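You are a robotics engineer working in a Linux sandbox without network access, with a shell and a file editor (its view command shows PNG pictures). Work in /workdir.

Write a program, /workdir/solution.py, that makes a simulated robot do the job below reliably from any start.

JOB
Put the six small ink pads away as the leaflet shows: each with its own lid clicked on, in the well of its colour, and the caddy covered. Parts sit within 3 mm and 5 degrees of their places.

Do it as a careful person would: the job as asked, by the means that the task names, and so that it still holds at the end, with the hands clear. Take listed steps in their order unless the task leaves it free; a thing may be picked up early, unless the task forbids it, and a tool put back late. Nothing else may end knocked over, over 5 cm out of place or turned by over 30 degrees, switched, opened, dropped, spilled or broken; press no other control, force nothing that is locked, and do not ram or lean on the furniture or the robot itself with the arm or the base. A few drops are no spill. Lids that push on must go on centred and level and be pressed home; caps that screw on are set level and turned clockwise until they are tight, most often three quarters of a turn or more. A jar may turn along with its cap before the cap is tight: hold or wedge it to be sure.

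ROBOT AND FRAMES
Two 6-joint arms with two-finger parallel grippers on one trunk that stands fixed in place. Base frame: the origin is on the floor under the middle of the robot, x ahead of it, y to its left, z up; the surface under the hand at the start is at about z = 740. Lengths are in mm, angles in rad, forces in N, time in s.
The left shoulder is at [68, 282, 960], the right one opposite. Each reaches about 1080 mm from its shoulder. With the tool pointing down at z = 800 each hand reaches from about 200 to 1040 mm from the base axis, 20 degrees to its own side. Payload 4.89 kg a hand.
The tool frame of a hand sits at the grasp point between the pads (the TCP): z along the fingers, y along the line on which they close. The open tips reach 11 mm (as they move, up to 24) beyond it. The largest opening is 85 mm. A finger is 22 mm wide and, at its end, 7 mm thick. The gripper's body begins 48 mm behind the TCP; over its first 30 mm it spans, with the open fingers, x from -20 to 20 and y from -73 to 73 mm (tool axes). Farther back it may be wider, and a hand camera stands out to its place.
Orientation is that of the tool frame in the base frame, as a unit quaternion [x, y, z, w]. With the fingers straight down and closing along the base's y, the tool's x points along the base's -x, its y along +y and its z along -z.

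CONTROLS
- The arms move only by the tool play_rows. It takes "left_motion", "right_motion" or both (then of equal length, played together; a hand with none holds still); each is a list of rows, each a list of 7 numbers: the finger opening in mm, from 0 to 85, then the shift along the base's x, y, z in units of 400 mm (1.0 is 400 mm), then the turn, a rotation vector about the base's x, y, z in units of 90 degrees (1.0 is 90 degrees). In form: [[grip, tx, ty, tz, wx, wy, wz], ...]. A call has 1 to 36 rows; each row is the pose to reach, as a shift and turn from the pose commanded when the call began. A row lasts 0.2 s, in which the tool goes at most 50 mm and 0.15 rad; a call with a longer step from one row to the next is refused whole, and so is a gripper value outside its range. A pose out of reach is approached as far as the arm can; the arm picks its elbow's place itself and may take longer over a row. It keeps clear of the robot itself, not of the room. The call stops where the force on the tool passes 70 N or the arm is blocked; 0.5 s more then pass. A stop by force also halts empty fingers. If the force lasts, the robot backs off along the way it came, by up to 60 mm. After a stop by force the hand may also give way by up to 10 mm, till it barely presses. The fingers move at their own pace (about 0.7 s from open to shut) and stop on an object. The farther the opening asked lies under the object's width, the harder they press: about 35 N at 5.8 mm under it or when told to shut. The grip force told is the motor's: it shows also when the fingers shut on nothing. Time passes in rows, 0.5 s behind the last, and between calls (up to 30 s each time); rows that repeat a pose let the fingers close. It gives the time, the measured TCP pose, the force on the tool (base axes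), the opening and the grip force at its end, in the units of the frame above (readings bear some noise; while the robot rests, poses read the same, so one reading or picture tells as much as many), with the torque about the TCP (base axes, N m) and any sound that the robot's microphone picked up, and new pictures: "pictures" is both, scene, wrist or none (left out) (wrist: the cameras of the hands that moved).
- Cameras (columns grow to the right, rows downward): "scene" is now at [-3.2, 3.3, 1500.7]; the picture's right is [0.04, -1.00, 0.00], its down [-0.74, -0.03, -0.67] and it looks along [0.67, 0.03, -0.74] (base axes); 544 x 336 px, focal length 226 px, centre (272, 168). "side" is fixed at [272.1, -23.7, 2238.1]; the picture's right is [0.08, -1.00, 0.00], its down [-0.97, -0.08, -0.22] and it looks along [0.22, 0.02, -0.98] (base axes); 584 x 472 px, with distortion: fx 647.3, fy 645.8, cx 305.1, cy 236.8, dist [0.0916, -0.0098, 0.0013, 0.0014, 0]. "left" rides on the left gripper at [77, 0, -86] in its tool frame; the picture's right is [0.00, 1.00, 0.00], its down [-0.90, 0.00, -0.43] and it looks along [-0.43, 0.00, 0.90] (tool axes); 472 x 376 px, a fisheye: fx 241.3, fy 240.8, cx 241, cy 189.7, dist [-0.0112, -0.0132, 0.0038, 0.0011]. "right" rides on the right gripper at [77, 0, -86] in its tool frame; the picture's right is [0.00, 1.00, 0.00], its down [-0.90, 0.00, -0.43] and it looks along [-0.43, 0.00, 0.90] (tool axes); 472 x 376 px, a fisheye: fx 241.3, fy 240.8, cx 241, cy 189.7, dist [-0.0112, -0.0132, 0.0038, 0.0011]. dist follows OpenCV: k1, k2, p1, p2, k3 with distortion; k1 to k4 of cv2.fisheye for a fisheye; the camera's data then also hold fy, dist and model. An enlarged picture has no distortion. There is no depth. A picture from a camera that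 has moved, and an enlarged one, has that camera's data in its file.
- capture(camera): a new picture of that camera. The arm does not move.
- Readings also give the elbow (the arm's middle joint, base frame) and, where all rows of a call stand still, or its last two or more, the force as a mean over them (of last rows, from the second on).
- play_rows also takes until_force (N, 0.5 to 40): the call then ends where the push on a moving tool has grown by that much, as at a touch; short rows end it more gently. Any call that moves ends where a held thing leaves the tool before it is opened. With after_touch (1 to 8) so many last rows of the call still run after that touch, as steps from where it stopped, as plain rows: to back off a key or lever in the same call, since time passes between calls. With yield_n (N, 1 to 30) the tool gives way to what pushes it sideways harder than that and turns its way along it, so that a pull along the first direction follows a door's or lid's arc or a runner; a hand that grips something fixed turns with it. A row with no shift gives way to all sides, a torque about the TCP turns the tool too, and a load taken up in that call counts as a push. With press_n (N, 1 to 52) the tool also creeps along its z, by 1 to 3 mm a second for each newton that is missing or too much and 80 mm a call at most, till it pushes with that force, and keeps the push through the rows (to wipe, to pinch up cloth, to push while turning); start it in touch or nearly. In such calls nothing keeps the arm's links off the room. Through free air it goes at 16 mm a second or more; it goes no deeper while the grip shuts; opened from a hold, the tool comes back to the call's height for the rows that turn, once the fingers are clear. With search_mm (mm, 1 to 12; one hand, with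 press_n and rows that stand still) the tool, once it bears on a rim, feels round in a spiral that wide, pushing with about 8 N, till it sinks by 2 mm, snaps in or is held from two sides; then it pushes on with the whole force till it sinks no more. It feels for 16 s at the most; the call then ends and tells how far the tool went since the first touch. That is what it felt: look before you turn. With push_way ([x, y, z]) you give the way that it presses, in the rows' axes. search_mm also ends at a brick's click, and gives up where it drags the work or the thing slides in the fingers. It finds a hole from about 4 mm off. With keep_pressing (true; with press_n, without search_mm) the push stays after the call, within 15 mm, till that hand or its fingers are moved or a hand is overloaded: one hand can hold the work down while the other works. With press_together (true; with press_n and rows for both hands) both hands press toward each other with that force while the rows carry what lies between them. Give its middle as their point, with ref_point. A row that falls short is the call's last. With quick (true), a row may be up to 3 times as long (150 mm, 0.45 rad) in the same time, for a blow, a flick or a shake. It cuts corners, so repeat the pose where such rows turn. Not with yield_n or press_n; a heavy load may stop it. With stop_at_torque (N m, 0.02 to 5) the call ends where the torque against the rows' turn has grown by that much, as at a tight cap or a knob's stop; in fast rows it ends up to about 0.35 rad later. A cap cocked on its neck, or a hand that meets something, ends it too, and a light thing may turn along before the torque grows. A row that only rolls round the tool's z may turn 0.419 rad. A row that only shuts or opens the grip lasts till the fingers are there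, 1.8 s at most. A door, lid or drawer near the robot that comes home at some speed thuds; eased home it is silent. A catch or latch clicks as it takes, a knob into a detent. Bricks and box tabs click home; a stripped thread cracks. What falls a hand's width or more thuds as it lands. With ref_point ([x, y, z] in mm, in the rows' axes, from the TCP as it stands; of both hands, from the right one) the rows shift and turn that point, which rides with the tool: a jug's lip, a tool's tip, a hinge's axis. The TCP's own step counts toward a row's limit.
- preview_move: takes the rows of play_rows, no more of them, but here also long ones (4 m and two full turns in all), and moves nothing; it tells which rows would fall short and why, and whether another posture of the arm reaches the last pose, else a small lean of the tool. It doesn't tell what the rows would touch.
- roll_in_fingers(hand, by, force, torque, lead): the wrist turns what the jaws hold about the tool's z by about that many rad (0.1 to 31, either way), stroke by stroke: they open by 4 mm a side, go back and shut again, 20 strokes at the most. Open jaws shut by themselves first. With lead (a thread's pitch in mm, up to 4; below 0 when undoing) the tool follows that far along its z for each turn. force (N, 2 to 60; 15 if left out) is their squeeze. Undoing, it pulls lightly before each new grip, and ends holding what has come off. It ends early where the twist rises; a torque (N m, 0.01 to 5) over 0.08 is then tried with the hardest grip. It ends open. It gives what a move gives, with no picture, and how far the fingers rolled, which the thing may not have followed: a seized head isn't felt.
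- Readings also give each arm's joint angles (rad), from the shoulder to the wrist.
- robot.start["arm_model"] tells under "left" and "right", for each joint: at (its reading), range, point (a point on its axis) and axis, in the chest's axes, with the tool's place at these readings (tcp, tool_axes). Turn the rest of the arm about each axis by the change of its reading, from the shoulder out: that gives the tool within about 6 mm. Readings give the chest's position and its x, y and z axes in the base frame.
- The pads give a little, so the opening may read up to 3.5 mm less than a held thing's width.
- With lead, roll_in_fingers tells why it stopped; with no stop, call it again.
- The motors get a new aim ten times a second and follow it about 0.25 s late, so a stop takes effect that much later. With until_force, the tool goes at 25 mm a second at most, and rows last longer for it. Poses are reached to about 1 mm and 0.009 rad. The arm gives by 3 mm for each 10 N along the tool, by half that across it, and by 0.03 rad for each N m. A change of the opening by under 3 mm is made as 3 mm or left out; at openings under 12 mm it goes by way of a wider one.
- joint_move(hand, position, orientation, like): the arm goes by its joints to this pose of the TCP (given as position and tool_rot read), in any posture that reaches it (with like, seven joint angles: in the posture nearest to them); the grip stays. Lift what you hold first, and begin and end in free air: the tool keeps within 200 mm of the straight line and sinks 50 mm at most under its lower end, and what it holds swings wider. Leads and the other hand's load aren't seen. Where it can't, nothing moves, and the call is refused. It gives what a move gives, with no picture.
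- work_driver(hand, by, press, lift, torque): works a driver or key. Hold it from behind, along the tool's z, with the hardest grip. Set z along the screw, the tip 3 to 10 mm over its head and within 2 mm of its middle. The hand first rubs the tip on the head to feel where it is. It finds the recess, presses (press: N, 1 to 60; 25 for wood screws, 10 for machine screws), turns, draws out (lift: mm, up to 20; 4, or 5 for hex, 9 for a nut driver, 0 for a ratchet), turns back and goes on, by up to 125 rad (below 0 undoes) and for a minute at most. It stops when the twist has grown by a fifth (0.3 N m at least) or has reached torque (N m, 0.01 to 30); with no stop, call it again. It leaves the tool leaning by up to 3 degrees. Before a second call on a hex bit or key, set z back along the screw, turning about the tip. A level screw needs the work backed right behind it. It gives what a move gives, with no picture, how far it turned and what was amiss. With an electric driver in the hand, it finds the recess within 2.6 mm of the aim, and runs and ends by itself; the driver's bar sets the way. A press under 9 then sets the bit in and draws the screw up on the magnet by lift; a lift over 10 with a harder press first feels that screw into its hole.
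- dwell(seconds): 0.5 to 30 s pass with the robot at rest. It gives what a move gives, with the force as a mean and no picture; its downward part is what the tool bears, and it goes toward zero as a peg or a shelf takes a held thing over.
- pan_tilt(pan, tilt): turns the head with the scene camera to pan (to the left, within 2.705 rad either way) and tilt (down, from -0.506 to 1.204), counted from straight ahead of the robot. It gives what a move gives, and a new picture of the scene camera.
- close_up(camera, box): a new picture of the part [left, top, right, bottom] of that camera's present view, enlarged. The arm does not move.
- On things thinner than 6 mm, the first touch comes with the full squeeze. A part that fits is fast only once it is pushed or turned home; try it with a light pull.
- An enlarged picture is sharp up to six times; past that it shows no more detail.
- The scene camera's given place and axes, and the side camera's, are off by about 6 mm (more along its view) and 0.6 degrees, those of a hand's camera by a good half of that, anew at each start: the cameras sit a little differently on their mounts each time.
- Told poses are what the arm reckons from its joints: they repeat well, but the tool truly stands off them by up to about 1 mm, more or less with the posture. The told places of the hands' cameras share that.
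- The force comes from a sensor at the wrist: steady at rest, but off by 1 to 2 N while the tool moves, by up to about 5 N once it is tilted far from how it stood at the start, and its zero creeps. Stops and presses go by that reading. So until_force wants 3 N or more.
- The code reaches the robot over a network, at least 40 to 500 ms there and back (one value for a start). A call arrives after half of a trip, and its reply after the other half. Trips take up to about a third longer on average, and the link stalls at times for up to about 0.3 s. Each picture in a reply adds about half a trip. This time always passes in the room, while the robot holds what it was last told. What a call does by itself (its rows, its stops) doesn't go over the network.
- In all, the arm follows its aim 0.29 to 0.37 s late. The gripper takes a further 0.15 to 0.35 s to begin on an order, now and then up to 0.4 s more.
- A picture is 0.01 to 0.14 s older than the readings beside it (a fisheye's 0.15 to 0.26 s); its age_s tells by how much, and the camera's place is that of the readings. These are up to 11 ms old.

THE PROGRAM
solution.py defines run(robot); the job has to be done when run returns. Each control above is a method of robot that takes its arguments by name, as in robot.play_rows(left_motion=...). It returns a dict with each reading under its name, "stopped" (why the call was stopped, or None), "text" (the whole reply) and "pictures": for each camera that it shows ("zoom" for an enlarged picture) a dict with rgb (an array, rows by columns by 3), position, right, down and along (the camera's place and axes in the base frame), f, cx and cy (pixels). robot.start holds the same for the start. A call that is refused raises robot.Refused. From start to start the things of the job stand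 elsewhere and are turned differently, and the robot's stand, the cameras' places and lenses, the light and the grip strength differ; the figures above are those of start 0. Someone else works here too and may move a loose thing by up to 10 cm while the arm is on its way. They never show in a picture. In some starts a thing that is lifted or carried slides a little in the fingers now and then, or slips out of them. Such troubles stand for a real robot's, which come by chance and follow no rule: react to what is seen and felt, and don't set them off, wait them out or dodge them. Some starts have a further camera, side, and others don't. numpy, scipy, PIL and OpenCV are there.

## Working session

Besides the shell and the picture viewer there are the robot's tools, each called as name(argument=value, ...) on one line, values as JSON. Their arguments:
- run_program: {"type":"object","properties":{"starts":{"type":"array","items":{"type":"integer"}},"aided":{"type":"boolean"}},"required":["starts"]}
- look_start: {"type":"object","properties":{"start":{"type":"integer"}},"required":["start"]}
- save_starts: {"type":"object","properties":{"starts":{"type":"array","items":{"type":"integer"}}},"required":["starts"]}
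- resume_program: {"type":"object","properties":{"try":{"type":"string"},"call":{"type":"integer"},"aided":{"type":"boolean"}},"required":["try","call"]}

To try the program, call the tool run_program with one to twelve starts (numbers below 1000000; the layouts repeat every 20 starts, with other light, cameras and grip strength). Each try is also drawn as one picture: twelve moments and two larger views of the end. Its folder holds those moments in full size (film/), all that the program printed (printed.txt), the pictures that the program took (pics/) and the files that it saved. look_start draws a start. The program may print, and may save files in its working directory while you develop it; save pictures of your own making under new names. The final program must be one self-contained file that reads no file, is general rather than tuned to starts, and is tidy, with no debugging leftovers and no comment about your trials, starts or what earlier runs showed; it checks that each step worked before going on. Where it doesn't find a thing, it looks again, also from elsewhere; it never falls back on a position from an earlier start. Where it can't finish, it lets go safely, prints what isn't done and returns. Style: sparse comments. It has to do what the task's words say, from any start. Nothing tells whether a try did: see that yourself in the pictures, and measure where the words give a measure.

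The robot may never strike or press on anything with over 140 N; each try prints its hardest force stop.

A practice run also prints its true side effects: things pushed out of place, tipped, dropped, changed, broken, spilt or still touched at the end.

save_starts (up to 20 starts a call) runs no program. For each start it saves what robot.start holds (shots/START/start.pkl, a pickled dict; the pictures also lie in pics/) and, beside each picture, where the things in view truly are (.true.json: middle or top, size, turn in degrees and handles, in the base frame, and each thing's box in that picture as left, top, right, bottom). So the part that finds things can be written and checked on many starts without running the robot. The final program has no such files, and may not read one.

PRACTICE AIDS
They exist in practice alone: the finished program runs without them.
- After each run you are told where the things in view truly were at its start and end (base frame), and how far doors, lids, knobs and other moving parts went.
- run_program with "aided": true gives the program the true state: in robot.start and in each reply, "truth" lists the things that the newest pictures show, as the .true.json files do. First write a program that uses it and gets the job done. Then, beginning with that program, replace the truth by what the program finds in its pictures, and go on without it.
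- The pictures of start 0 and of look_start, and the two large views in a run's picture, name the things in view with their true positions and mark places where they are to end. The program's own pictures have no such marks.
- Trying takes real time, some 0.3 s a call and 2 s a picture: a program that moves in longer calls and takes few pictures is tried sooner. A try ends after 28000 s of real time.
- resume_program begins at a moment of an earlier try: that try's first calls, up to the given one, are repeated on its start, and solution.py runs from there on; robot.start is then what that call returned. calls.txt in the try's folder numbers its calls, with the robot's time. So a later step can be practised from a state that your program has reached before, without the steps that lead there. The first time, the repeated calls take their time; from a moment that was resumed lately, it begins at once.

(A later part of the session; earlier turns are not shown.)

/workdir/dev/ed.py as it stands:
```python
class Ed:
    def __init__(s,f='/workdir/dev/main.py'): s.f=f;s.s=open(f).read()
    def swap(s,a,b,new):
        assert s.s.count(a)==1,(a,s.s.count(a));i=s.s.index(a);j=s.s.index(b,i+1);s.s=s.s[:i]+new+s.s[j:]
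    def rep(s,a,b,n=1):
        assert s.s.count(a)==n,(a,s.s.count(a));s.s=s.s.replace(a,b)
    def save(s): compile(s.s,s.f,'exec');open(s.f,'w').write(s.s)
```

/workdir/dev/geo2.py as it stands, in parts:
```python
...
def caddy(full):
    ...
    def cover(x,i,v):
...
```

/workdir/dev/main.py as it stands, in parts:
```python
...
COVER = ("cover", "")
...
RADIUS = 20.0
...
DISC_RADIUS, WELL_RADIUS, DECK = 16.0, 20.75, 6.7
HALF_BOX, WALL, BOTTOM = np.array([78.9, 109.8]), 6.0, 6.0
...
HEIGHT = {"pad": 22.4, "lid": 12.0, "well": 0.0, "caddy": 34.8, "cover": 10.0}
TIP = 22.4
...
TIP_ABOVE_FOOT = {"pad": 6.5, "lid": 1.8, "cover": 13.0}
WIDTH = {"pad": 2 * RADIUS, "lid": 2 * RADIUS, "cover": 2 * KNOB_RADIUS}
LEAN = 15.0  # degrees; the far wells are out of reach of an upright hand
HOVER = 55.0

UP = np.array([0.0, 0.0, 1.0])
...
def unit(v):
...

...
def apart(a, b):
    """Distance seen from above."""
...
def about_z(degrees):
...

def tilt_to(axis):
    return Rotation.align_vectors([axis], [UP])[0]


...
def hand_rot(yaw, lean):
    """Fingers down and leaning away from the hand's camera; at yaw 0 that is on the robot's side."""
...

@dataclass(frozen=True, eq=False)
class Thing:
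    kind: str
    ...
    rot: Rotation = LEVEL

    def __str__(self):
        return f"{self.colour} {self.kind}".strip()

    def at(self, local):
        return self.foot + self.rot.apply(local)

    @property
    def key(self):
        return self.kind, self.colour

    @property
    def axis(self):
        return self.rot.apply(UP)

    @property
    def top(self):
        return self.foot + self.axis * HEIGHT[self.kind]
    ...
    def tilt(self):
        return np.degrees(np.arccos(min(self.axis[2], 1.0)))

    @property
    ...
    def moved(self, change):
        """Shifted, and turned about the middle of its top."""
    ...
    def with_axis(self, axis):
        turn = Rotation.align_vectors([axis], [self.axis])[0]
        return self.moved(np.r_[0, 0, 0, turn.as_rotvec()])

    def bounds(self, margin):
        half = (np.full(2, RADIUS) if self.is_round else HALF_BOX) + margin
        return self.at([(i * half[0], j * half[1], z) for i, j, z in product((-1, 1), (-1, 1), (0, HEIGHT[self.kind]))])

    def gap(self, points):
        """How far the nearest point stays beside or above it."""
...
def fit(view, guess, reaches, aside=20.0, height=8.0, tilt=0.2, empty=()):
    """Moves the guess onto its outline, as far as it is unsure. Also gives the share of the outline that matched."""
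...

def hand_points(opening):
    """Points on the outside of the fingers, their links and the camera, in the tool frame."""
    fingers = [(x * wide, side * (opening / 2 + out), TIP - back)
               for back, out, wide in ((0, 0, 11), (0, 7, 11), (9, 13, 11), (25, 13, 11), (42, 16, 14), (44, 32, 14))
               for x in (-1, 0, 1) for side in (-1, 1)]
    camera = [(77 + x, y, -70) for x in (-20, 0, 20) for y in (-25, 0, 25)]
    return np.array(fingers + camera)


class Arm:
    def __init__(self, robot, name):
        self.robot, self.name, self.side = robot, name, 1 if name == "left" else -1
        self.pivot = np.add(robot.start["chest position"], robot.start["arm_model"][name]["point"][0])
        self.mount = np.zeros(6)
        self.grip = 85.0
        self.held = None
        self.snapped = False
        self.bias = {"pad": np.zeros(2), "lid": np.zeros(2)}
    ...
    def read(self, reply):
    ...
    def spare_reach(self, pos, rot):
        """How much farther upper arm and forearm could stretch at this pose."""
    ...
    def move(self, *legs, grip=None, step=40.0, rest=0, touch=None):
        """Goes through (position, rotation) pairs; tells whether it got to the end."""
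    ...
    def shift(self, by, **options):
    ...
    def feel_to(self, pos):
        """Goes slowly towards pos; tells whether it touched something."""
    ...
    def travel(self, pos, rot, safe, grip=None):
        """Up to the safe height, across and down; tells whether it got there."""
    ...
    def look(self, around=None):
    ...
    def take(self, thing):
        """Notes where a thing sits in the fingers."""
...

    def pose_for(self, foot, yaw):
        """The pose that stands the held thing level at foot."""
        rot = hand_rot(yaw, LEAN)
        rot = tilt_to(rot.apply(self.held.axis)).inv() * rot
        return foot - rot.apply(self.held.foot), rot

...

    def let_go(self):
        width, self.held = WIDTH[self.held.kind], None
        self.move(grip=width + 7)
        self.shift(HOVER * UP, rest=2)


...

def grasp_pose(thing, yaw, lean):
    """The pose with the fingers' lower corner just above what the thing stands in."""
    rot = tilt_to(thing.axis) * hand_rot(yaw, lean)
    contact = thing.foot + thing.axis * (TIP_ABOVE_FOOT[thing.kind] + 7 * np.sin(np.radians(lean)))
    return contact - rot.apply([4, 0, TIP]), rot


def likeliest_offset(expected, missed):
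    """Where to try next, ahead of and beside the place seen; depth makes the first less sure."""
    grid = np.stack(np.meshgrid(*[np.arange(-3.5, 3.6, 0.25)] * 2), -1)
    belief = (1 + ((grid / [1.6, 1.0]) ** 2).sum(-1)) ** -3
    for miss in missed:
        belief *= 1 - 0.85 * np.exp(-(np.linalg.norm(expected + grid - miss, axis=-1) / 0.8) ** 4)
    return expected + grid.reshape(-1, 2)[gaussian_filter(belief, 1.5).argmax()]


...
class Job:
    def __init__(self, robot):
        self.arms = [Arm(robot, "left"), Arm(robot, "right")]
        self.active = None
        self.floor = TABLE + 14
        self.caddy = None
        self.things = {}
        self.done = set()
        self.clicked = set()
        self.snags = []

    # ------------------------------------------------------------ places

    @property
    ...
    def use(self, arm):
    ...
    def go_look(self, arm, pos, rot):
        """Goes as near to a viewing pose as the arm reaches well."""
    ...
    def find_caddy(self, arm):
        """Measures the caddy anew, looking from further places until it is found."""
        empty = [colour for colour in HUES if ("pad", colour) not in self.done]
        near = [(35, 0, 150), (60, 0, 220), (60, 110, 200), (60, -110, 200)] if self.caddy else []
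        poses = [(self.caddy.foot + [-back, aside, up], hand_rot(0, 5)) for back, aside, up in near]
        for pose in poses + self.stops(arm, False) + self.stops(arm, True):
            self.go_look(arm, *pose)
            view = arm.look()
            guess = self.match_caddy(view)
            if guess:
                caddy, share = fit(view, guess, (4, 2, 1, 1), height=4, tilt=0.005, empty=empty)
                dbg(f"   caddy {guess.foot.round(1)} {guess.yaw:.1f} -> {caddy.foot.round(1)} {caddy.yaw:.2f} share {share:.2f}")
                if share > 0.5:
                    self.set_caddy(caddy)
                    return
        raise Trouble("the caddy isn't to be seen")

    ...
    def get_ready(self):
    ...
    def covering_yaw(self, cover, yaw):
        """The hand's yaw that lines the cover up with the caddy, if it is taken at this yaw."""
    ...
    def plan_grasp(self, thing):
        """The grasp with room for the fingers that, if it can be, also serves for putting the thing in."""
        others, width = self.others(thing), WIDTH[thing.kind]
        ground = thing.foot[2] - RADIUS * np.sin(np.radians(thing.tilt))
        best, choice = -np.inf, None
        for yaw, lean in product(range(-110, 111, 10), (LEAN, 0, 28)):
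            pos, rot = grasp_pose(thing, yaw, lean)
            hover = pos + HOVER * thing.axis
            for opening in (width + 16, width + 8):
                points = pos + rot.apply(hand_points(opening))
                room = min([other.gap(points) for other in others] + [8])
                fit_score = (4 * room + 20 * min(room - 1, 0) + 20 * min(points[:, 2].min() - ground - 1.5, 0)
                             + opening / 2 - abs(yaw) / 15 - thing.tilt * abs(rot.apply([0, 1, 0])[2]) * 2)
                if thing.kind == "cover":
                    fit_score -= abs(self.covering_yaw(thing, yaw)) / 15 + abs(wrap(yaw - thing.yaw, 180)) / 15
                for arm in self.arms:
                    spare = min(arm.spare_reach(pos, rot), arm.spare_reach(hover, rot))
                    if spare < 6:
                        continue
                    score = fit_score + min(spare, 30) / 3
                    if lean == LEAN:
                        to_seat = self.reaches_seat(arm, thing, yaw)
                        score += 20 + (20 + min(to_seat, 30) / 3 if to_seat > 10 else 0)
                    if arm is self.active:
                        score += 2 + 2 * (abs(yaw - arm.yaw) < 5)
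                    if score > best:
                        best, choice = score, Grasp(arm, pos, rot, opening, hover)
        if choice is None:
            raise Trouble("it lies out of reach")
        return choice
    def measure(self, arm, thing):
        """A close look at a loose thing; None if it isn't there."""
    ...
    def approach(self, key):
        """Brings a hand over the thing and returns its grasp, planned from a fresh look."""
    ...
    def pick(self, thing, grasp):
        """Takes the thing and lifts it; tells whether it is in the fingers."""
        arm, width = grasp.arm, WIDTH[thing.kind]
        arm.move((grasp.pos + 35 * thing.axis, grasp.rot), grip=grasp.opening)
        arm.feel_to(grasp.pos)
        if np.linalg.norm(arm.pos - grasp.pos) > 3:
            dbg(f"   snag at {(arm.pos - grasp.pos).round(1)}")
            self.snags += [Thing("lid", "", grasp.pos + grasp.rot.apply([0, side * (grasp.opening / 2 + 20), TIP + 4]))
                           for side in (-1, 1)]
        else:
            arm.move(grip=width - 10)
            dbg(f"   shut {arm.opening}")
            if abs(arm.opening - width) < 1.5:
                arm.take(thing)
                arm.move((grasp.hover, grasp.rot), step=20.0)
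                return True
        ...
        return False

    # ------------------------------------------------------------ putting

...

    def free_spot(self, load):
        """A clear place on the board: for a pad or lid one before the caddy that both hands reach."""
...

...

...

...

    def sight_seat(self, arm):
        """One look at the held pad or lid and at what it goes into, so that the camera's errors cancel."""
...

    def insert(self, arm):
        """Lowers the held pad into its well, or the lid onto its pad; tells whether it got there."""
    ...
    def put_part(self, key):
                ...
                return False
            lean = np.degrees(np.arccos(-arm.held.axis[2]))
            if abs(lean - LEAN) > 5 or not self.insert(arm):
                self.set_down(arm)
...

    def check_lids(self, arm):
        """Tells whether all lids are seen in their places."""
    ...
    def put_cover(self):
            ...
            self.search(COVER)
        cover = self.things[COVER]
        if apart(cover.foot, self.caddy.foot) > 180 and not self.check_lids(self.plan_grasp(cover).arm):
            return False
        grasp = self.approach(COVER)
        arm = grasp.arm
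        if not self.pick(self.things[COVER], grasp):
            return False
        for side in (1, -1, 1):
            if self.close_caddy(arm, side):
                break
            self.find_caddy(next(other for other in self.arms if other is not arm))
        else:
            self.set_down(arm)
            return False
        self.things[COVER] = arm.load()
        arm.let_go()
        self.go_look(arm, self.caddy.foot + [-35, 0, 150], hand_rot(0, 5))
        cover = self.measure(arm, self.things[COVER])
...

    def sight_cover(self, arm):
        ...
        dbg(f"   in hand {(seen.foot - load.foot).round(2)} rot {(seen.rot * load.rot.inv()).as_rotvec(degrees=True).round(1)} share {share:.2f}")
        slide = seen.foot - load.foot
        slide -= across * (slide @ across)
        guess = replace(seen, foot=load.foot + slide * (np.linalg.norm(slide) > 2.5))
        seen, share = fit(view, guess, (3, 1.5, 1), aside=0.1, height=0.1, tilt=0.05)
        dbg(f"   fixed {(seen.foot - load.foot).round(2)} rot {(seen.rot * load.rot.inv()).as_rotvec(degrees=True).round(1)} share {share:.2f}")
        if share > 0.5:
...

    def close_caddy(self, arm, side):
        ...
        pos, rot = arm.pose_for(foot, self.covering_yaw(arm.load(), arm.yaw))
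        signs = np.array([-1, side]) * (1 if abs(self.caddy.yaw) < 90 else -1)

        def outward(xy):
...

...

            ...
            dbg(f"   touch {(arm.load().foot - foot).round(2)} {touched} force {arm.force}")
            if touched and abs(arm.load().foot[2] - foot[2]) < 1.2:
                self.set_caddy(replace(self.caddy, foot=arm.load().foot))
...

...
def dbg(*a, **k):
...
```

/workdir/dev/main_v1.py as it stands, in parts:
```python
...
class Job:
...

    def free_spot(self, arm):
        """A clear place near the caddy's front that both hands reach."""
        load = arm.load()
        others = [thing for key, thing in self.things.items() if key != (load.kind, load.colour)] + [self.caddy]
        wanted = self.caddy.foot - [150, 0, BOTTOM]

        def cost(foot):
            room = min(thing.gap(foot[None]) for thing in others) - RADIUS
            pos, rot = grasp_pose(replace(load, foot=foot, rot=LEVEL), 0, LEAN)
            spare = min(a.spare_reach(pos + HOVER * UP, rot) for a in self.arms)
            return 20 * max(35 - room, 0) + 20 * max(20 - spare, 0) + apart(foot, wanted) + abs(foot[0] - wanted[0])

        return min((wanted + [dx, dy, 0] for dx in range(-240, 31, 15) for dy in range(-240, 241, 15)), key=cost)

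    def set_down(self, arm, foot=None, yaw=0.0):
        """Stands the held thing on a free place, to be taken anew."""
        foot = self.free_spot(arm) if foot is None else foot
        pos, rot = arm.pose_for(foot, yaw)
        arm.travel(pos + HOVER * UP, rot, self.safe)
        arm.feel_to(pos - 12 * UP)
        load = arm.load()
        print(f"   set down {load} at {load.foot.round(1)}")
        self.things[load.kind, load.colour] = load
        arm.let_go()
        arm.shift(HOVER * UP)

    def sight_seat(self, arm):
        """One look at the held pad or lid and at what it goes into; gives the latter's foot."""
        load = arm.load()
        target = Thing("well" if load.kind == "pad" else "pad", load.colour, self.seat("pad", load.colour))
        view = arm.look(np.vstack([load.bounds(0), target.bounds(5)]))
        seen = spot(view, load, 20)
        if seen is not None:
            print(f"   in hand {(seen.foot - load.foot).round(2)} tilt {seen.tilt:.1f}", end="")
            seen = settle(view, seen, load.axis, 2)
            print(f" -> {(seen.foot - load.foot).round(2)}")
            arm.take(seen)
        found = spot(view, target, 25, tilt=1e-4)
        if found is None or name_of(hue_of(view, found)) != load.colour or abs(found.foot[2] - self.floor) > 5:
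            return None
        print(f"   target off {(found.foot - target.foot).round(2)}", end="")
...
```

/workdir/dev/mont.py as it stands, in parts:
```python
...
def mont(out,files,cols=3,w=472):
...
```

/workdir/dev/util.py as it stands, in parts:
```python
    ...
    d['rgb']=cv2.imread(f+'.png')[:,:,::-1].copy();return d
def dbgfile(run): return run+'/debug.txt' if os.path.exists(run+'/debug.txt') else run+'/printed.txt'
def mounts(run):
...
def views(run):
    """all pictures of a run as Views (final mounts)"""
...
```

View /tmp/a.png

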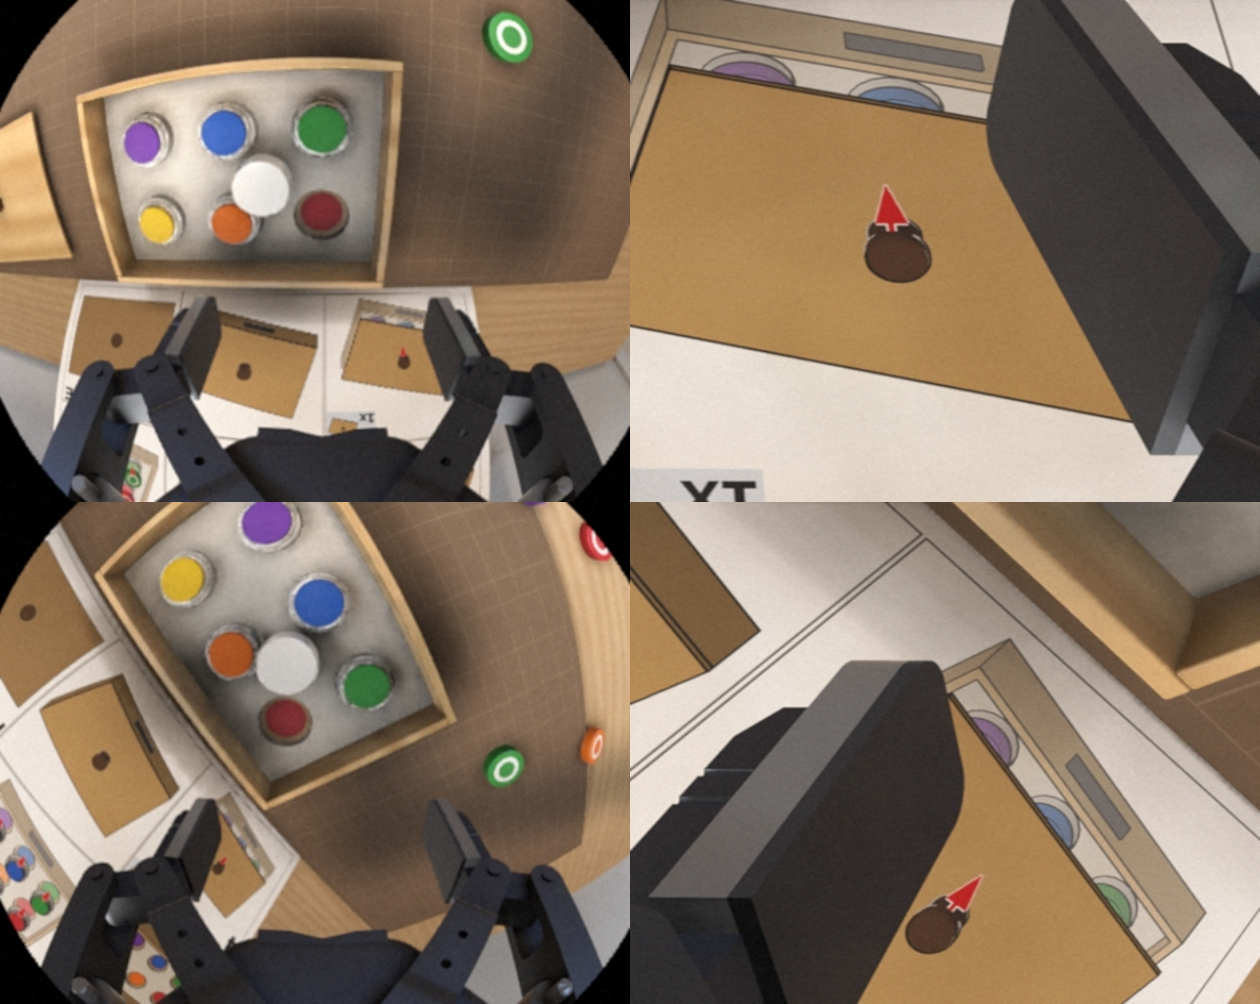

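```bash
cd /workdir
cat > /tmp/e.py <<'E'
import sys; sys.path.insert(0,'dev')
from ed import Ed
e=Ed()
e.rep('''HOVER = 55.0
''','''FULL_LEANS = (35.0, -55.0)  # as far as camera and wrist stay clear of the table
HOVER = 55.0
''')
e.rep('''        return np.degrees(np.arccos(min(self.axis[2], 1.0)))
''','''        return np.degrees(np.arccos(np.clip(self.axis[2], -1, 1)))
''')
e.rep('''    def bounds(self, margin):''','''    def upended(self):
        return replace(self, foot=self.top, rot=self.rot * Rotation.from_rotvec([np.pi, 0, 0]))

    def outwardly(self):
        """An upright thing that takes up the same room."""
        return self.upended() if self.tilt > 100 else self

    def laid(self, place, yaw, quarters):
        """Resting on a place, tipped towards the hand's camera by so many quarter turns."""
        rot, half = Rotation.from_euler("ZY", [yaw, -90 * quarters], degrees=True), HEIGHT[self.kind] / 2
        return replace(self, foot=place + UP * (RADIUS if quarters % 2 else half) - rot.apply(UP) * half, rot=rot)

    def bounds(self, margin):''')
e.swap('''def hand_points(opening):''','''class Arm:''','''def hand_points(opening):
    """Points on the outside of the fingers, their links, the gripper's body and the camera, in the tool frame."""
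    fingers = [(x * wide, side * (opening / 2 + out), TIP - back)
               for back, out, wide in ((0, 0, 11), (0, 7, 11), (9, 13, 11), (25, 13, 11), (42, 16, 14), (44, 32, 14))
               for x in (-1, 0, 1) for side in (-1, 1)]
    body = [(x * wide, y, z) for z, wide in ((-48, 20), (-80, 42), (-120, 42)) for x in (-1, 1) for y in (-40, 0, 40)]
    camera = [(77 + x, y, -70) for x in (-20, 0, 20) for y in (-25, 0, 25)]
    return np.array(fingers + body + camera)


''')
e.swap('''    def pose_for(self, foot, yaw):''','''    @property
    def yaw(self):
        x, y, _ = self.aim_rot''','''    def pose_for(self, foot, yaw, axis=UP):
        """The pose that stands the held thing at foot."""
        rot = hand_rot(yaw, LEAN)
        rot = turn_between(rot.apply(self.held.axis), axis) * rot
        return foot - rot.apply(self.held.foot), rot

    @property
    def lean(self):
        """How the hand leans when the held thing is upright."""
        return np.degrees(np.arctan2(-self.held.axis[0], -self.held.axis[2]))

    @property
    def quarters(self):
        """How many quarter turns from upright the hand can set the held thing down."""
        excess = (np.mean(FULL_LEANS) - self.lean) / 90
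        return int(excess + 0.45 * np.sign(excess))

''')
e.rep('''def tilt_to(axis):
    return Rotation.align_vectors([axis], [UP])[0]
''','''def turn_between(a, b):
    return Rotation.align_vectors([b], [a])[0]


def tilt_to(axis):
    return turn_between(UP, axis)
''')
e.rep('''        turn = Rotation.align_vectors([axis], [self.axis])[0]
        return self.moved(np.r_[0, 0, 0, turn.as_rotvec()])''','''        return self.moved(np.r_[0, 0, 0, turn_between(self.axis, axis).as_rotvec()])''')
e.swap('''    def let_go(self):''','''@dataclass
class Grasp''','''    def shut_on(self, thing):
        """Tells whether the fingers stopped at the thing's width."""
        width, before = WIDTH[thing.kind], self.grip
        self.move(grip=width - 10)
        dbg(f"   shut {self.opening}")
        if abs(self.opening - width) < 1.5:
            self.take(thing)
        else:
            self.move(grip=before)
        return self.held is not None

    def let_go(self, rise=HOVER):
        width, self.held = WIDTH[self.held.kind], None
        self.move(grip=width + 7)
        self.shift(rise * UP, rest=2)


''')
e.swap('''def grasp_pose(thing, yaw, lean):''','''def likeliest_offset''','''def grasp_pose(thing, yaw, lean):
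    """The pose with the fingers' lower corner just above what the thing stands in."""
    thing, side = thing.outwardly(), np.copysign(1, lean)
    frame = tilt_to(thing.axis) * about_z(yaw)
    corner = thing.foot + frame.apply([-7.8 * side * np.cos(np.radians(2 * lean)), 0, TIP_ABOVE_FOOT[thing.kind]])
    rot = frame * hand_rot(0, lean)
    return corner - rot.apply([11 * side, 0, TIP]), rot


''')
e.swap('''        others, width = self.others(thing), WIDTH[thing.kind]
        ground''','''            for opening in (width + 16''','''        others, width, body = self.others(thing), WIDTH[thing.kind], thing.outwardly()
        ground = body.foot[2] - RADIUS * np.sin(np.radians(body.tilt))
        leans = (LEAN, 0, 28) if body.tilt < 25 else (LEAN, LEAN - body.tilt, -body.tilt, body.tilt, LEAN + body.tilt)
        best, choice = -np.inf, None
        for yaw, lean in product(range(-110, 111, 10), leans):
            pos, rot = grasp_pose(thing, yaw, lean)
            hover = pos + HOVER * (body.axis if body.tilt < 25 else UP)
            if rot.apply(UP)[2] > -0.7:
                continue
''')
e.rep('''- thing.tilt * abs(rot.apply([0, 1, 0])[2]) * 2)''','''- body.tilt * abs(rot.apply([0, 1, 0])[2]) * 2)''')
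e.rep('''                    if lean == LEAN:
''','''                    if lean == LEAN and body is thing:
''')
e.swap('''        arm, width = grasp.arm, WIDTH[thing.kind]
        arm.move((grasp.pos + 35''','''    # ------------------------------------------------------------ putting''','''        arm = grasp.arm
        arm.move((grasp.pos + 35 * unit(grasp.hover - grasp.pos), grasp.rot), grip=grasp.opening)
        arm.feel_to(grasp.pos)
        if np.linalg.norm(arm.pos - grasp.pos) > 3:
            dbg(f"   snag at {(arm.pos - grasp.pos).round(1)}")
            self.snags += [Thing("lid", "", grasp.pos + grasp.rot.apply([0, side * (grasp.opening / 2 + 20), TIP + 4]))
                           for side in (-1, 1)]
        else:
            arm.shut_on(thing)
        arm.move((grasp.hover, grasp.rot), step=20.0)
        return arm.held is not None

''')
e.swap('''    def free_spot(self, load):''','''    def sight_seat(self, arm):''','''    def free_spot(self, arm):
        """A clear place on the board and the hand's yaw there; for a pad or lid one that both hands reach."""
        load = arm.load()
        if load.kind == "cover":
            return self.caddy.foot + [0, 275 * arm.side, -BOTTOM], self.covering_yaw(load, arm.yaw)
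        others = [thing for key, thing in self.things.items() if key != load.key] + [self.caddy]
        wanted = self.caddy.foot - [160, 0, BOTTOM]
        leans = FULL_LEANS if arm.quarters else [arm.lean]

        def cost(choice):
            place, yaw = choice
            standing = load.laid(place, 0, 0)
            poses = [grasp_pose(standing, yaw, lean) for lean in leans]
            points = np.vstack([pos + rot.apply(hand_points(2 * RADIUS + 7)) for pos, rot in poses])
            room = min(min(thing.gap(place[None]) - RADIUS - 25, thing.gap(points)) for thing in others)
            spare = min(arm.spare_reach(pos + HOVER * UP, rot) for pos, rot in poses)
            shared = min(other.spare_reach(place + 80 * UP, hand_rot(0, LEAN)) for other in self.arms)
            return (20 * max(10 - min(room, spare), 0) + 5 * max(20 - shared, 0) + abs(yaw) / 2
                    + apart(place, wanted) + 2 * abs(place[0] - wanted[0]))

        places = [wanted + [dx, dy, 0] for dx in (-180, -150, -30, -15, 0, 20) for dy in range(-300, 301, 20)]
        return min(product(places, (0, 35 * arm.side, 70 * arm.side)), key=cost)

    def set_down(self, arm):
        """Stands the held thing upright on a free place; if it is too far round, by quarter turns with a new grasp each."""
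        place, yaw = self.free_spot(self.use(arm))
        arm.travel(place + 80 * UP, hand_rot(yaw, LEAN) if arm.held.is_round else arm.pose_for(place, yaw)[1], self.safe)
        while arm.held:
            quarters = arm.quarters
            goal = arm.held.laid(place, yaw, quarters)
            pos, rot = arm.pose_for(goal.foot, yaw, goal.axis)
            arm.move((pos + 25 * UP, rot), (pos + 10 * UP, rot), step=15.0)
            arm.feel_to(pos - 12 * UP)
            self.things[goal.key] = thing = arm.load()
            dbg(f"   set down {thing} at {thing.foot.round(1)} quarters {quarters} yaw {yaw} touch {(arm.pos - pos)[2]:.1f}")
            arm.let_go(rise=2)
            if quarters:
                pos, rot = grasp_pose(thing, yaw, FULL_LEANS[quarters == 1])
                arm.move(((arm.aim + pos) / 2 + 10 * UP, hand_rot(yaw, np.mean(FULL_LEANS))), (pos + 4 * UP, rot))
                arm.feel_to(pos)
                arm.shut_on(thing)
            arm.shift((25 if arm.held else HOVER) * UP, step=20.0)

''')
e.rep('''            lean = np.degrees(np.arccos(-arm.held.axis[2]))
            if abs(lean - LEAN) > 5 or not self.insert(arm):''','''            if abs(arm.lean - LEAN) > 5 or not self.insert(arm):''')
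e.swap('''        cover = self.things[COVER]
        if apart(cover.foot''','''        self.things[COVER] = arm.load()
        arm.let_go()''','''        in_the_way = apart(self.things[COVER].foot, self.caddy.foot) < 180
        if not in_the_way and not self.check_lids(self.plan_grasp(self.things[COVER]).arm):
            return False
        grasp = self.approach(COVER)
        arm = grasp.arm
        if not self.pick(self.things[COVER], grasp):
            return False
        if in_the_way or not self.close_caddy(arm):
            self.set_down(arm)
            return False
''')
e.rep('''        slide = seen.foot - load.foot
        slide -= across * (slide @ across)
        guess = replace(seen, foot=load.foot + slide * (np.linalg.norm(slide) > 2.5))
        seen, share = fit(view, guess, (3, 1.5, 1), aside=0.1, height=0.1, tilt=0.05)
''','''        centred = replace(seen, foot=seen.foot - across * ((seen.foot - load.foot) @ across))
        seen, share = fit(view, centred, (3, 1.5, 1), aside=0.1, height=0.1, tilt=0.05)
''')
e.rep('''        if share > 0.5:
            arm.take(seen)

    def close_caddy(self, arm, side):''','''        if share > 0.5:
            arm.take(seen if np.linalg.norm(seen.foot - load.foot) > 2.5 else replace(seen, foot=load.foot))

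    def close_caddy(self, arm):''')
e.rep('''        signs = np.array([-1, side]) * (1 if abs(self.caddy.yaw) < 90 else -1)
''','''        self.side = -self.side  # or the caddy would creep away
        signs = np.array([-1 if abs(self.caddy.yaw) < 90 else 1, self.side])
''')
e.rep('''        self.snags = []

    # ----''','''        self.snags = []
        self.side = 1

    # ----''')
e.rep('''abs(arm.load().foot[2] - foot[2]) < 1.2:''','''abs(arm.load().foot[2] - foot[2]) < 2.5:''')
e.save()
E
python /tmp/e.py && python - <<'P'
import sys; sys.path.insert(0,'dev')
from util import *
t=json.load(open('shots/0/pics/000_scene.true.json')) if os.path.exists('shots/0/pics/000_scene.true.json') else None
print([ (x.get('name'),x.get('size')) for x in (t if isinstance(t,list) else t['things']) if 'pad' not in x.get('name') and 'lid' not in x.get('name')])
for R in sorted(glob.glob('runs/019*')+glob.glob('runs/020*')):
    V=views(R);txt=open(R+'/debug.txt').read()
    for m in re.finditer(r'saw cover at \[(.*?)\] tilt \S+ yaw (\S+) .*\n   shut \S+\n   \[(\d+)\]   in hand',txt):
        n=int(m[3]);v=V[n];pos,rot,_=v.hand
        # cover as grasped: level, under the fingers
        yaw=np.degrees(np.arctan2(*(rot.apply([0,1,0])[[0,1]]*[-1,1])))
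        cy=float(re.findall(r'caddy .*?-> \[.*?\] (\S+) share',txt[:m.start()])[-1])
        p0,r0=grasp_pose(Thing('cover','',np.zeros(3)),yaw,LEAN)
        load=Thing('cover','',pos-p0,about_z(cy));across=rot.apply([0,1,0])
        seen,sh=fit(v,load,(12,6,3,1.5,1),height=2,tilt=.05)
        c=replace(seen,foot=seen.foot-across*((seen.foot-load.foot)@across))
        s2,sh2=fit(v,c,(3,1.5,1),aside=.1,height=.1,tilt=.05)
        print(R[5:],(seen.foot-load.foot).round(1),(seen.rot*load.rot.inv()).as_rotvec(degrees=True).round(1),round(sh,2),'|',(s2.foot-load.foot).round(1),(s2.rot*load.rot.inv()).as_rotvec(degrees=True).round(1),round(sh2,2))
P
```

```text
[('ink caddy', [220.0, 158.0, 41.0]), ('caddy cover', [220.0, 158.0, 32.0]), ('brown project board', [860.0, 340.0, 8.0])]
019_start0 [-0.1  1.2 -0.8] [-0.8  0.  -0.1] 1.0 | [-0.2  0.1 -0.7] [-0.3  0.   0. ] 1.0
019_start10 [-0.   0.7  0. ] [-0.2 -0.4 -0.2] 0.8 | [-0.   0.1  0. ] [ 0.1 -0.4 -0.1] 0.82
019_start11 [ 0.4  0.3 -0.8] [-0.1  0.2 -0.1] 0.91 | [ 0.4  0.  -0.8] [ 0.   0.2 -0.1] 0.92
019_start12 [ 0.5  2.4 -0.2] [-0.9 -0.3 -0.5] 0.9 | [ 0.5  0.2 -0.3] [ 0.1 -0.3 -0.4] 0.84
019_start18 [-0.1  0.8 -0.1] [-0.5 -0.3  0.3] 0.96 | [-0.1  0.1 -0.1] [-0.1 -0.3  0.4] 0.95
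019_start9 [ 0.7  3.6 -0.3] [-1.3 -0.4  0.2] 0.88 | [ 0.7  0.3 -0.3] [ 0.3 -0.4  0.4] 0.9
019_start9 [-0.6  2.1  0.5] [-1.1  0.  -0.4] 0.97 | [-0.5  0.2  0.5] [-0.2  0.  -0.3] 0.94
020_start33 [ 0.2  1.4 -0.4] [-0.7  0.1  0. ] 0.96 | [ 0.3  0.1 -0.3] [-0.1  0.1  0.1] 0.95
020_start34 [ 0.3 -0.6 -0.6] [-0.1  0.2 -0. ] 0.91 | [ 0.3 -0.1 -0.6] [-0.4  0.2 -0.1] 0.91
020_start35 [0.3 0.7 0.7] [-0.4  0.2 -0.1] 0.87 | [0.3 0.1 0.7] [-0.1  0.2  0. ] 0.89
020_start36 [ 0.8  2.6 -1.6] [-1.6  0.4 -0.1] 0.94 | [ 0.8  0.2 -1.6] [-0.4  0.4  0.1] 0.93
020_start36 [ 1.1  1.6 -0.6] [-1.3  0.1 -0.3] 1.0 | [ 1.1  0.1 -0.6] [-0.6  0.1 -0.2] 1.0
020_start36 [ 1.   2.2 -0.6] [-1.2  0.4  0.1] 0.95 | [ 1.   0.2 -0.5] [-0.3  0.4  0.3] 0.94
020_start39 [-0.   1.1 -0.6] [-0.5 -0.1  0.2] 0.92 | [-0.   0.1 -0.5] [ 0.  -0.1  0.3] 0.91
```

```bash
cd /workdir && cat > dev/exp_flip.py <<'E'
def lay(job, arm, place, yaw, quarters):
    goal = arm.held.laid(place, yaw, quarters)
    pos, rot = arm.pose_for(goal.foot, yaw, goal.axis)
    arm.travel(pos + 25 * UP, rot, job.safe)
    arm.move((pos + 10 * UP, rot)); arm.feel_to(pos - 12 * UP)
    job.things[goal.key] = t = arm.load()
    arm.let_go()
    return t

def shots(job, arm, t, label):
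    for back, yaw, lean, up in ((10, 0, 5, 140), (30, 60, 5, 140), (90, -60, 20, 120)):
        job.go_look(arm, np.array([*t.foot[:2], job.floor + up]) - about_z(yaw).apply([back, 0, 0]), hand_rot(yaw, lean))
        arm.look(); arm.look(t.bounds(20))
        dbg("SHOT", label, t.kind, t.colour, t.foot.round(1).tolist(), t.axis.round(2).tolist())

def regrasp(job, arm, t, yaw, lean):
    pos, rot = grasp_pose(t, yaw, lean)
    arm.travel(pos + 40 * UP, rot, job.safe, grip=56)
    return job.pick(t, Grasp(arm, pos, rot, 56, pos + 40 * UP))

def run_(robot):
    job = Job(robot); job.get_ready()
    for key, q in ((("pad", "purple"), 2), (("lid", "blue"), 2), (("pad", "green"), 1), (("lid", "red"), -1), (("pad", "yellow"), -1), (("lid", "yellow"), 2)):
      try:
        dbg("TEST", key, q)
        grasp = job.approach(key); arm = grasp.arm
        if not job.pick(job.things[key], grasp): continue
        if q == 2:
            arm.take(arm.load().upended()); job.set_down(arm)
            t = job.things[key] = job.things[key].upended()
            shots(job, arm, t, "flipped")
            if key[1] != "yellow":
                regrasp(job, arm, t, 0, LEAN)
                t = lay(job, arm, job.caddy.at([0, 32 if key[0] == "pad" else -32, DECK]), 0, 2)
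                shots(job, arm, t, "deck")
        else:
            real = arm.held; arm.take(arm.load().upended()); place, yaw = job.free_spot(arm); arm.held = real
            t = lay(job, arm, place, yaw, 0)
            regrasp(job, arm, t, yaw, FULL_LEANS[q == 1])
            t = lay(job, arm, place, yaw, q)
            shots(job, arm, t, "side")
            regrasp(job, arm, t, yaw, FULL_LEANS[q == 1]) and job.set_down(arm)
            dbg("   now", job.measure(arm, job.things[key]))
      except Dropped:
        dbg("dropped"); arm.shift(60 * UP)
E
cat dev/main.py > solution.py; echo >> solution.py; echo >> solution.py; cat dev/exp_flip.py >> solution.py
```

```text
(no output)
```

run_program(starts=[51,18], aided=true)

```text
start 51: the program ran to its end; ended at 542 s after 321 calls; force stops 0; side effects: none; picture: runs/021_start51/film.png
truly, at the start (base frame, mm): ink caddy middle [770.0, 100.0, 768.0], turned -90.0 degrees; small ink pad middle [838.0, 334.0, 759.0], turned -141.0 degrees; small ink pad middle [737.0, 279.0, 759.0], turned -173.0 degrees; small ink pad middle [666.0, 510.0, 759.0], turned 177.0 degrees; small ink pad middle [805.0, 258.0, 759.0], turned -173.0 degrees; small ink pad middle [755.0, 415.0, 759.0], turned 12.0 degrees; small ink pad middle [472.0, 381.0, 751.0], turned -19.0 degrees; caddy cover middle [780.0, -175.0, 764.0], turned -90.0 degrees; small ink lid middle [612.0, -62.0, 754.0], turned 22.0 degrees; small ink lid middle [572.0, 226.0, 754.0], turned 5.0 degrees; small ink lid middle [606.0, 7.0, 754.0], turned 18.0 degrees; small ink lid middle [567.0, 159.0, 754.0], turned 172.0 degrees; small ink lid middle [559.0, -214.0, 754.0], turned 123.0 degrees; small ink lid middle [541.0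, -51.0, 754.0], turned 102.0 degrees; brown project board middle [710.0, 100.0, 744.0], turned -90.0 degrees
truly, at the end (base frame, mm): ink caddy middle [770.0, 100.0, 768.0], turned -90.0 degrees; small ink pad middle [838.0, 334.0, 759.0], turned -141.0 degrees; small ink pad middle [737.0, 279.0, 759.0], turned -173.0 degrees; small ink pad middle [631.0, 180.0, 759.0], turned -174.0 degrees; small ink pad middle [610.0, 100.0, 759.0], turned -134.0 degrees; small ink pad middle [755.0, 415.0, 759.0], turned 12.0 degrees; small ink pad middle [769.0, 132.0, 772.0], turned -154.0 degrees; caddy cover middle [780.0, -175.0, 764.0], turned -90.0 degrees; small ink lid middle [602.0, -74.0, 768.0], turned 173.0 degrees; small ink lid middle [572.0, 226.0, 754.0], turned 5.0 degrees; small ink lid middle [636.0, 24.0, 754.0], turned 171.0 degrees; small ink lid middle [567.0, 159.0, 754.0], turned 173.0 degrees; small ink lid middle [770.0, 68.0, 767.0], turned 50.0 degrees; small ink lid middle [541.0, -51.0, 754.0], turned 102.0 degrees; brown project board middle [710.0, 100.0, 744.0], turned -90.0 degrees; folded teal t-shirt middle [645.0, -482.0, 771.0], turned -89.0 degrees

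start 18: the program ran to its end; ended at 679 s after 316 calls; force stops 0; side effects: none; picture: runs/021_start18/film.png
truly, at the start (base frame, mm): ink caddy middle [811.0, -74.0, 768.0], turned 94.0 degrees; small ink pad middle [712.0, 232.0, 759.0], turned -27.0 degrees; small ink pad middle [730.0, 145.0, 759.0], turned 57.0 degrees; small ink pad middle [884.0, 359.0, 759.0], turned -17.0 degrees; small ink pad middle [864.0, 166.0, 759.0], turned 81.0 degrees; small ink pad middle [804.0, 325.0, 759.0], turned -62.0 degrees; small ink pad middle [630.0, 56.0, 759.0], turned -93.0 degrees; caddy cover middle [850.0, -406.0, 764.0], turned -2.0 degrees; small ink lid middle [633.0, -218.0, 754.0], turned 147.0 degrees; small ink lid middle [615.0, 137.0, 754.0], turned -13.0 degrees; small ink lid middle [647.0, -74.0, 754.0], turned -65.0 degrees; small ink lid middle [544.0, 88.0, 746.0], turned -140.0 degrees; small ink lid middle [620.0, -369.0, 754.0], turned 169.0 degrees; small ink lid middle [465.0, -202.0, 746.0], turned -109.0 degrees; brown project board middle [760.0, -50.0, 744.0], turned -90.0 degrees; folded teal t-shirt middle [695.0, -632.0, 771.0], turned -89.0 degrees
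truly, at the end (base frame, mm): ink caddy middle [780.0, -168.0, 768.0], turned 95.0 degrees; small ink pad middle [712.0, 232.0, 759.0], turned -27.0 degrees; small ink pad middle [730.0, 145.0, 759.0], turned 57.0 degrees; small ink pad middle [622.0, 13.0, 759.0], turned -10.0 degrees; small ink pad middle [606.0, -147.0, 759.0], turned 151.0 degrees; small ink pad middle [804.0, 325.0, 759.0], turned -62.0 degrees; small ink pad middle [784.0, -199.0, 772.0], turned -28.0 degrees; caddy cover middle [850.0, -406.0, 764.0], turned -2.0 degrees; small ink lid middle [621.0, -223.0, 754.0], turned 85.0 degrees; small ink lid middle [615.0, 137.0, 754.0], turned -13.0 degrees; small ink lid middle [622.0, -67.0, 754.0], turned -46.0 degrees; small ink lid middle [544.0, 88.0, 746.0], turned -140.0 degrees; small ink lid middle [781.0, -136.0, 767.0], turned 15.0 degrees; small ink lid middle [465.0, -202.0, 746.0], turned -109.0 degrees; brown project board middle [760.0, -50.0, 744.0], turned -90.0 degrees; folded teal t-shirt middle [695.0, -632.0, 771.0], turned -89.0 degrees
```

```bash
cd /workdir && for r in runs/021*; do echo $r; sed -n '/TEST/,$p' $r/debug.txt | sed -E 's/ +/ /g' | awk '!/SHOT/||(n++%3==0)' | cut -c1-110; done
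```

```text
runs/021_start18
TEST ('pad', 'purple') 2
 [42] saw purple pad at [631.2 56.6 747.3] tilt 0.7 hue 276
 shut 40.0
 set down purple pad at [ 607. -147.2 770.7] quarters 2 yaw 70 touch -0.1
 shut 40.0
 set down purple pad at [ 610.6 -136.5 767.8] quarters 1 yaw 70 touch -0.6
 shut 39.6
 set down purple pad at [ 606.8 -146.9 747.2] quarters 0 yaw 70 touch -1.2
 [43] [44]SHOT flipped pad purple [606.8, -147.0, 769.6] [-0.0, 0.01, -1.0]
 shut 39.6
 [49] [50]SHOT deck pad purple [784.0, -198.9, 782.5] [0.0, -0.0, -1.0]
TEST ('lid', 'blue') 2
 [55] saw blue lid at [ 621.8 -368.4 748.1] tilt 0.2 hue 223
 shut 40.0
 set down blue lid at [ 621.5 -146.7 760.3] quarters 2 yaw 0 touch -0.1
 shut 40.0
 set down blue lid at [ 626.8 -147.1 766.6] quarters 1 yaw 0 touch -1.9
 shut 39.6
 set down blue lid at [ 621.4 -147.4 749.1] quarters 0 yaw 0 touch 0.7
 [56] [57]SHOT flipped lid blue [621.4, -147.3, 761.1] [0.0, -0.0, -1.0]
 shut 40.0
 [62] [63]SHOT deck lid blue [779.4, -134.6, 774.4] [-0.0, 0.0, -1.0]
TEST ('pad', 'green') 1
 [68] saw green pad at [864.4 166.5 748.1] tilt 0.1 hue 127
 shut 39.6
 shut 39.6
 [69] [70]SHOT side pad green [610.4, -136.2, 767.6] [-0.34, -0.94, -0.0]
 shut 39.6
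 set down green pad at [ 606.3 -147.2 748.6] quarters 0 yaw 70 touch 0.1
 [75] saw green pad at [ 604.1 -149.2 749. ] tilt 11.7 hue 121
 now green pad
TEST ('lid', 'red') -1
 [76] saw red lid at [ 635. -217.4 748.5] tilt 0.2 hue 1
 shut 39.6
dropped
TEST ('pad', 'yellow') -1
 [77] saw yellow pad at [884.2 359.4 748.1] tilt 0.1 hue 46
 shut 40.0
 shut 40.0
 [78] [79]SHOT side pad yellow [610.0, 13.2, 767.9] [1.0, 0.0, 0.0]
 shut 39.6
 set down yellow pad at [621.7 12.7 748.6] quarters 0 yaw 0 touch 0.2
 [84] saw yellow pad at [621.6 13.5 748.6] tilt 0.7 hue 53
 now yellow pad
TEST ('lid', 'yellow') 2
 [85] saw yellow lid at [648. -73.4 748. ] tilt 0.2 hue 48
 shut 40.0
 set down yellow lid at [621.7 -66.9 760.5] quarters 2 yaw 70 touch 0.1
 shut 40.0
 set down yellow lid at [623.6 -61.6 767.4] quarters 1 yaw 70 touch -1.0
 shut 40.0
 set down yellow lid at [621.4 -66.8 747.4] quarters 0 yaw 70 touch -1.0
 [86] [87]SHOT flipped lid yellow [621.4, -66.8, 759.4] [-0.0, -0.0, -1.0]
runs/021_start51
 [32]TEST ('pad', 'purple') 2
 [33] saw purple pad at [472. 381.5 739.7] tilt 0.2 hue 280
 shut 40.1
 set down purple pad at [610.1 99.8 771.1] quarters 2 yaw 0 touch 0.1
 shut 40.1
 set down purple pad at [621.4 100.1 769.7] quarters 1 yaw 0 touch 1.1
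 shut 39.4
 set down purple pad at [610.1 100.2 749. ] quarters 0 yaw 0 touch 0.4
 [34] [35]SHOT flipped pad purple [610.1, 100.1, 771.4] [0.0, 0.0, -1.0]
 shut 39.4
 [40] [41]SHOT deck pad purple [770.6, 131.8, 784.8] [-0.0, 0.0, -1.0]
TEST ('lid', 'blue') 2
 [46] saw blue lid at [ 559.8 -213.6 748. ] tilt 0.2 hue 225
 shut 39.4
 set down blue lid at [610.3 99.8 760.5] quarters 2 yaw 0 touch -0.1
 shut 39.4
 set down blue lid at [616. 99.7 768.3] quarters 1 yaw 0 touch -0.3
 shut 39.1
 set down blue lid at [610.5 99.6 750. ] quarters 0 yaw 0 touch 1.4
 [47] [48]SHOT flipped lid blue [610.5, 99.7, 762.0] [-0.0, -0.0, -1.0]
 shut 39.1
 [53] [54]SHOT deck lid blue [770.0, 68.0, 774.9] [-0.0, -0.0, -1.0]
TEST ('pad', 'green') 1
 [59] saw green pad at [805.2 257.8 748.4] tilt 0.2 hue 116
 shut 39.4
 shut 39.4
 [60] [61]SHOT side pad green [621.4, 99.8, 768.4] [-1.0, 0.0, -0.0]
 shut 39.4
 set down green pad at [610. 100.1 748.6] quarters 0 yaw 0 touch -0.0
 [66] saw green pad at [609.9 100.2 748.6] tilt 0.6 hue 117
 now green pad
TEST ('lid', 'red') -1
 [67] saw red lid at [612.4 -61.7 748.3] tilt 0.1 hue 2
 shut 39.4
 shut 39.4
 [68] [69]SHOT side lid red [605.5, -83.5, 778.7] [0.82, 0.57, 0.0]
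 shut 30.3
 [74] no red lid
 now None
TEST ('pad', 'yellow') -1
 [75] saw yellow pad at [666.2 509.8 748.1] tilt 0.3 hue 43
 shut 40.1
 shut 40.1
 [76] [77]SHOT side pad yellow [601.2, -206.3, 769.1] [0.82, 0.57, -0.0]
 shut 39.4
 set down yellow pad at [630.4 180.1 749.7] quarters 0 yaw 0 touch 1.1
 [82] saw yellow pad at [630.8 180.2 748.6] tilt 0.3 hue 41
 now yellow pad
TEST ('lid', 'yellow') 2
 [83] saw yellow lid at [606.7 7.1 748. ] tilt 0.1 hue 42
 shut 40.1
 set down yellow lid at [610.1 20. 760.8] quarters 2 yaw 0 touch 0.2
 shut 40.1
 set down yellow lid at [616. 20.2 768.5] quarters 1 yaw 0 touch -0.1
 shut 29.6
 [84] [85]SHOT flipped lid yellow [604.0, 20.2, 768.5] [1.0, 0.0, 0.0]
```

```bash
cd /workdir && head -8 runs/021_start18/debug.txt | cut -c1-200; python - <<'P'
import sys; sys.path.insert(0,'dev')
from util import *
ims=[]
for R,ns in (('runs/021_start51',(35,41,48,54,61,63,65,69,71,79)),('runs/021_start18',(44,50,54,57,61,63,70,74,79,87))):
    V=views(R)
    ims+=[V[n].rgb[:,:,::-1].copy() for n in ns]
mont('/tmp/a.png',ims,5,280)
P
```

```text
   [0]   caddy [813.  -75.2 754. ] -176.3 -> [811.6 -73.7 756.3] -176.46 share 0.93
   [1]   [2]   [3]   [4]   [5]left mount [0.21, -2.48, 2.83, -1.37, -2.51, 3.44] caddy [ 780.6 -167.1  753. ] -175.5 share 0.09
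   [6]   caddy [ 781.9 -168.3  754. ] -175.3 -> [ 781.1 -167.2  756.5] -175.25 share 0.91
   [7]   [8]   [9]   [10]   [11]left mount [-0.13, -1.94, 2.1, -0.3, -0.58, 3.02] caddy [ 780.9 -167.1  754.2] -175.4 share 0.89
   [12]   [13]   [14]   [15]   [16]right mount [3.58, 1.35, -0.89, 9.46, -4.58, 3.42] caddy [ 781.4 -166.9  754.7] -175.6 share 0.91
   [17]   [18]   sighted red lid [ 633.2 -217.2  746.8] tilt 0 from 303
   [19]   sighted red lid [ 633.3 -218.9  744.1] tilt 1 from 389
   sighted blue lid [ 619.2 -371.   744.4] tilt 0 from 389
```

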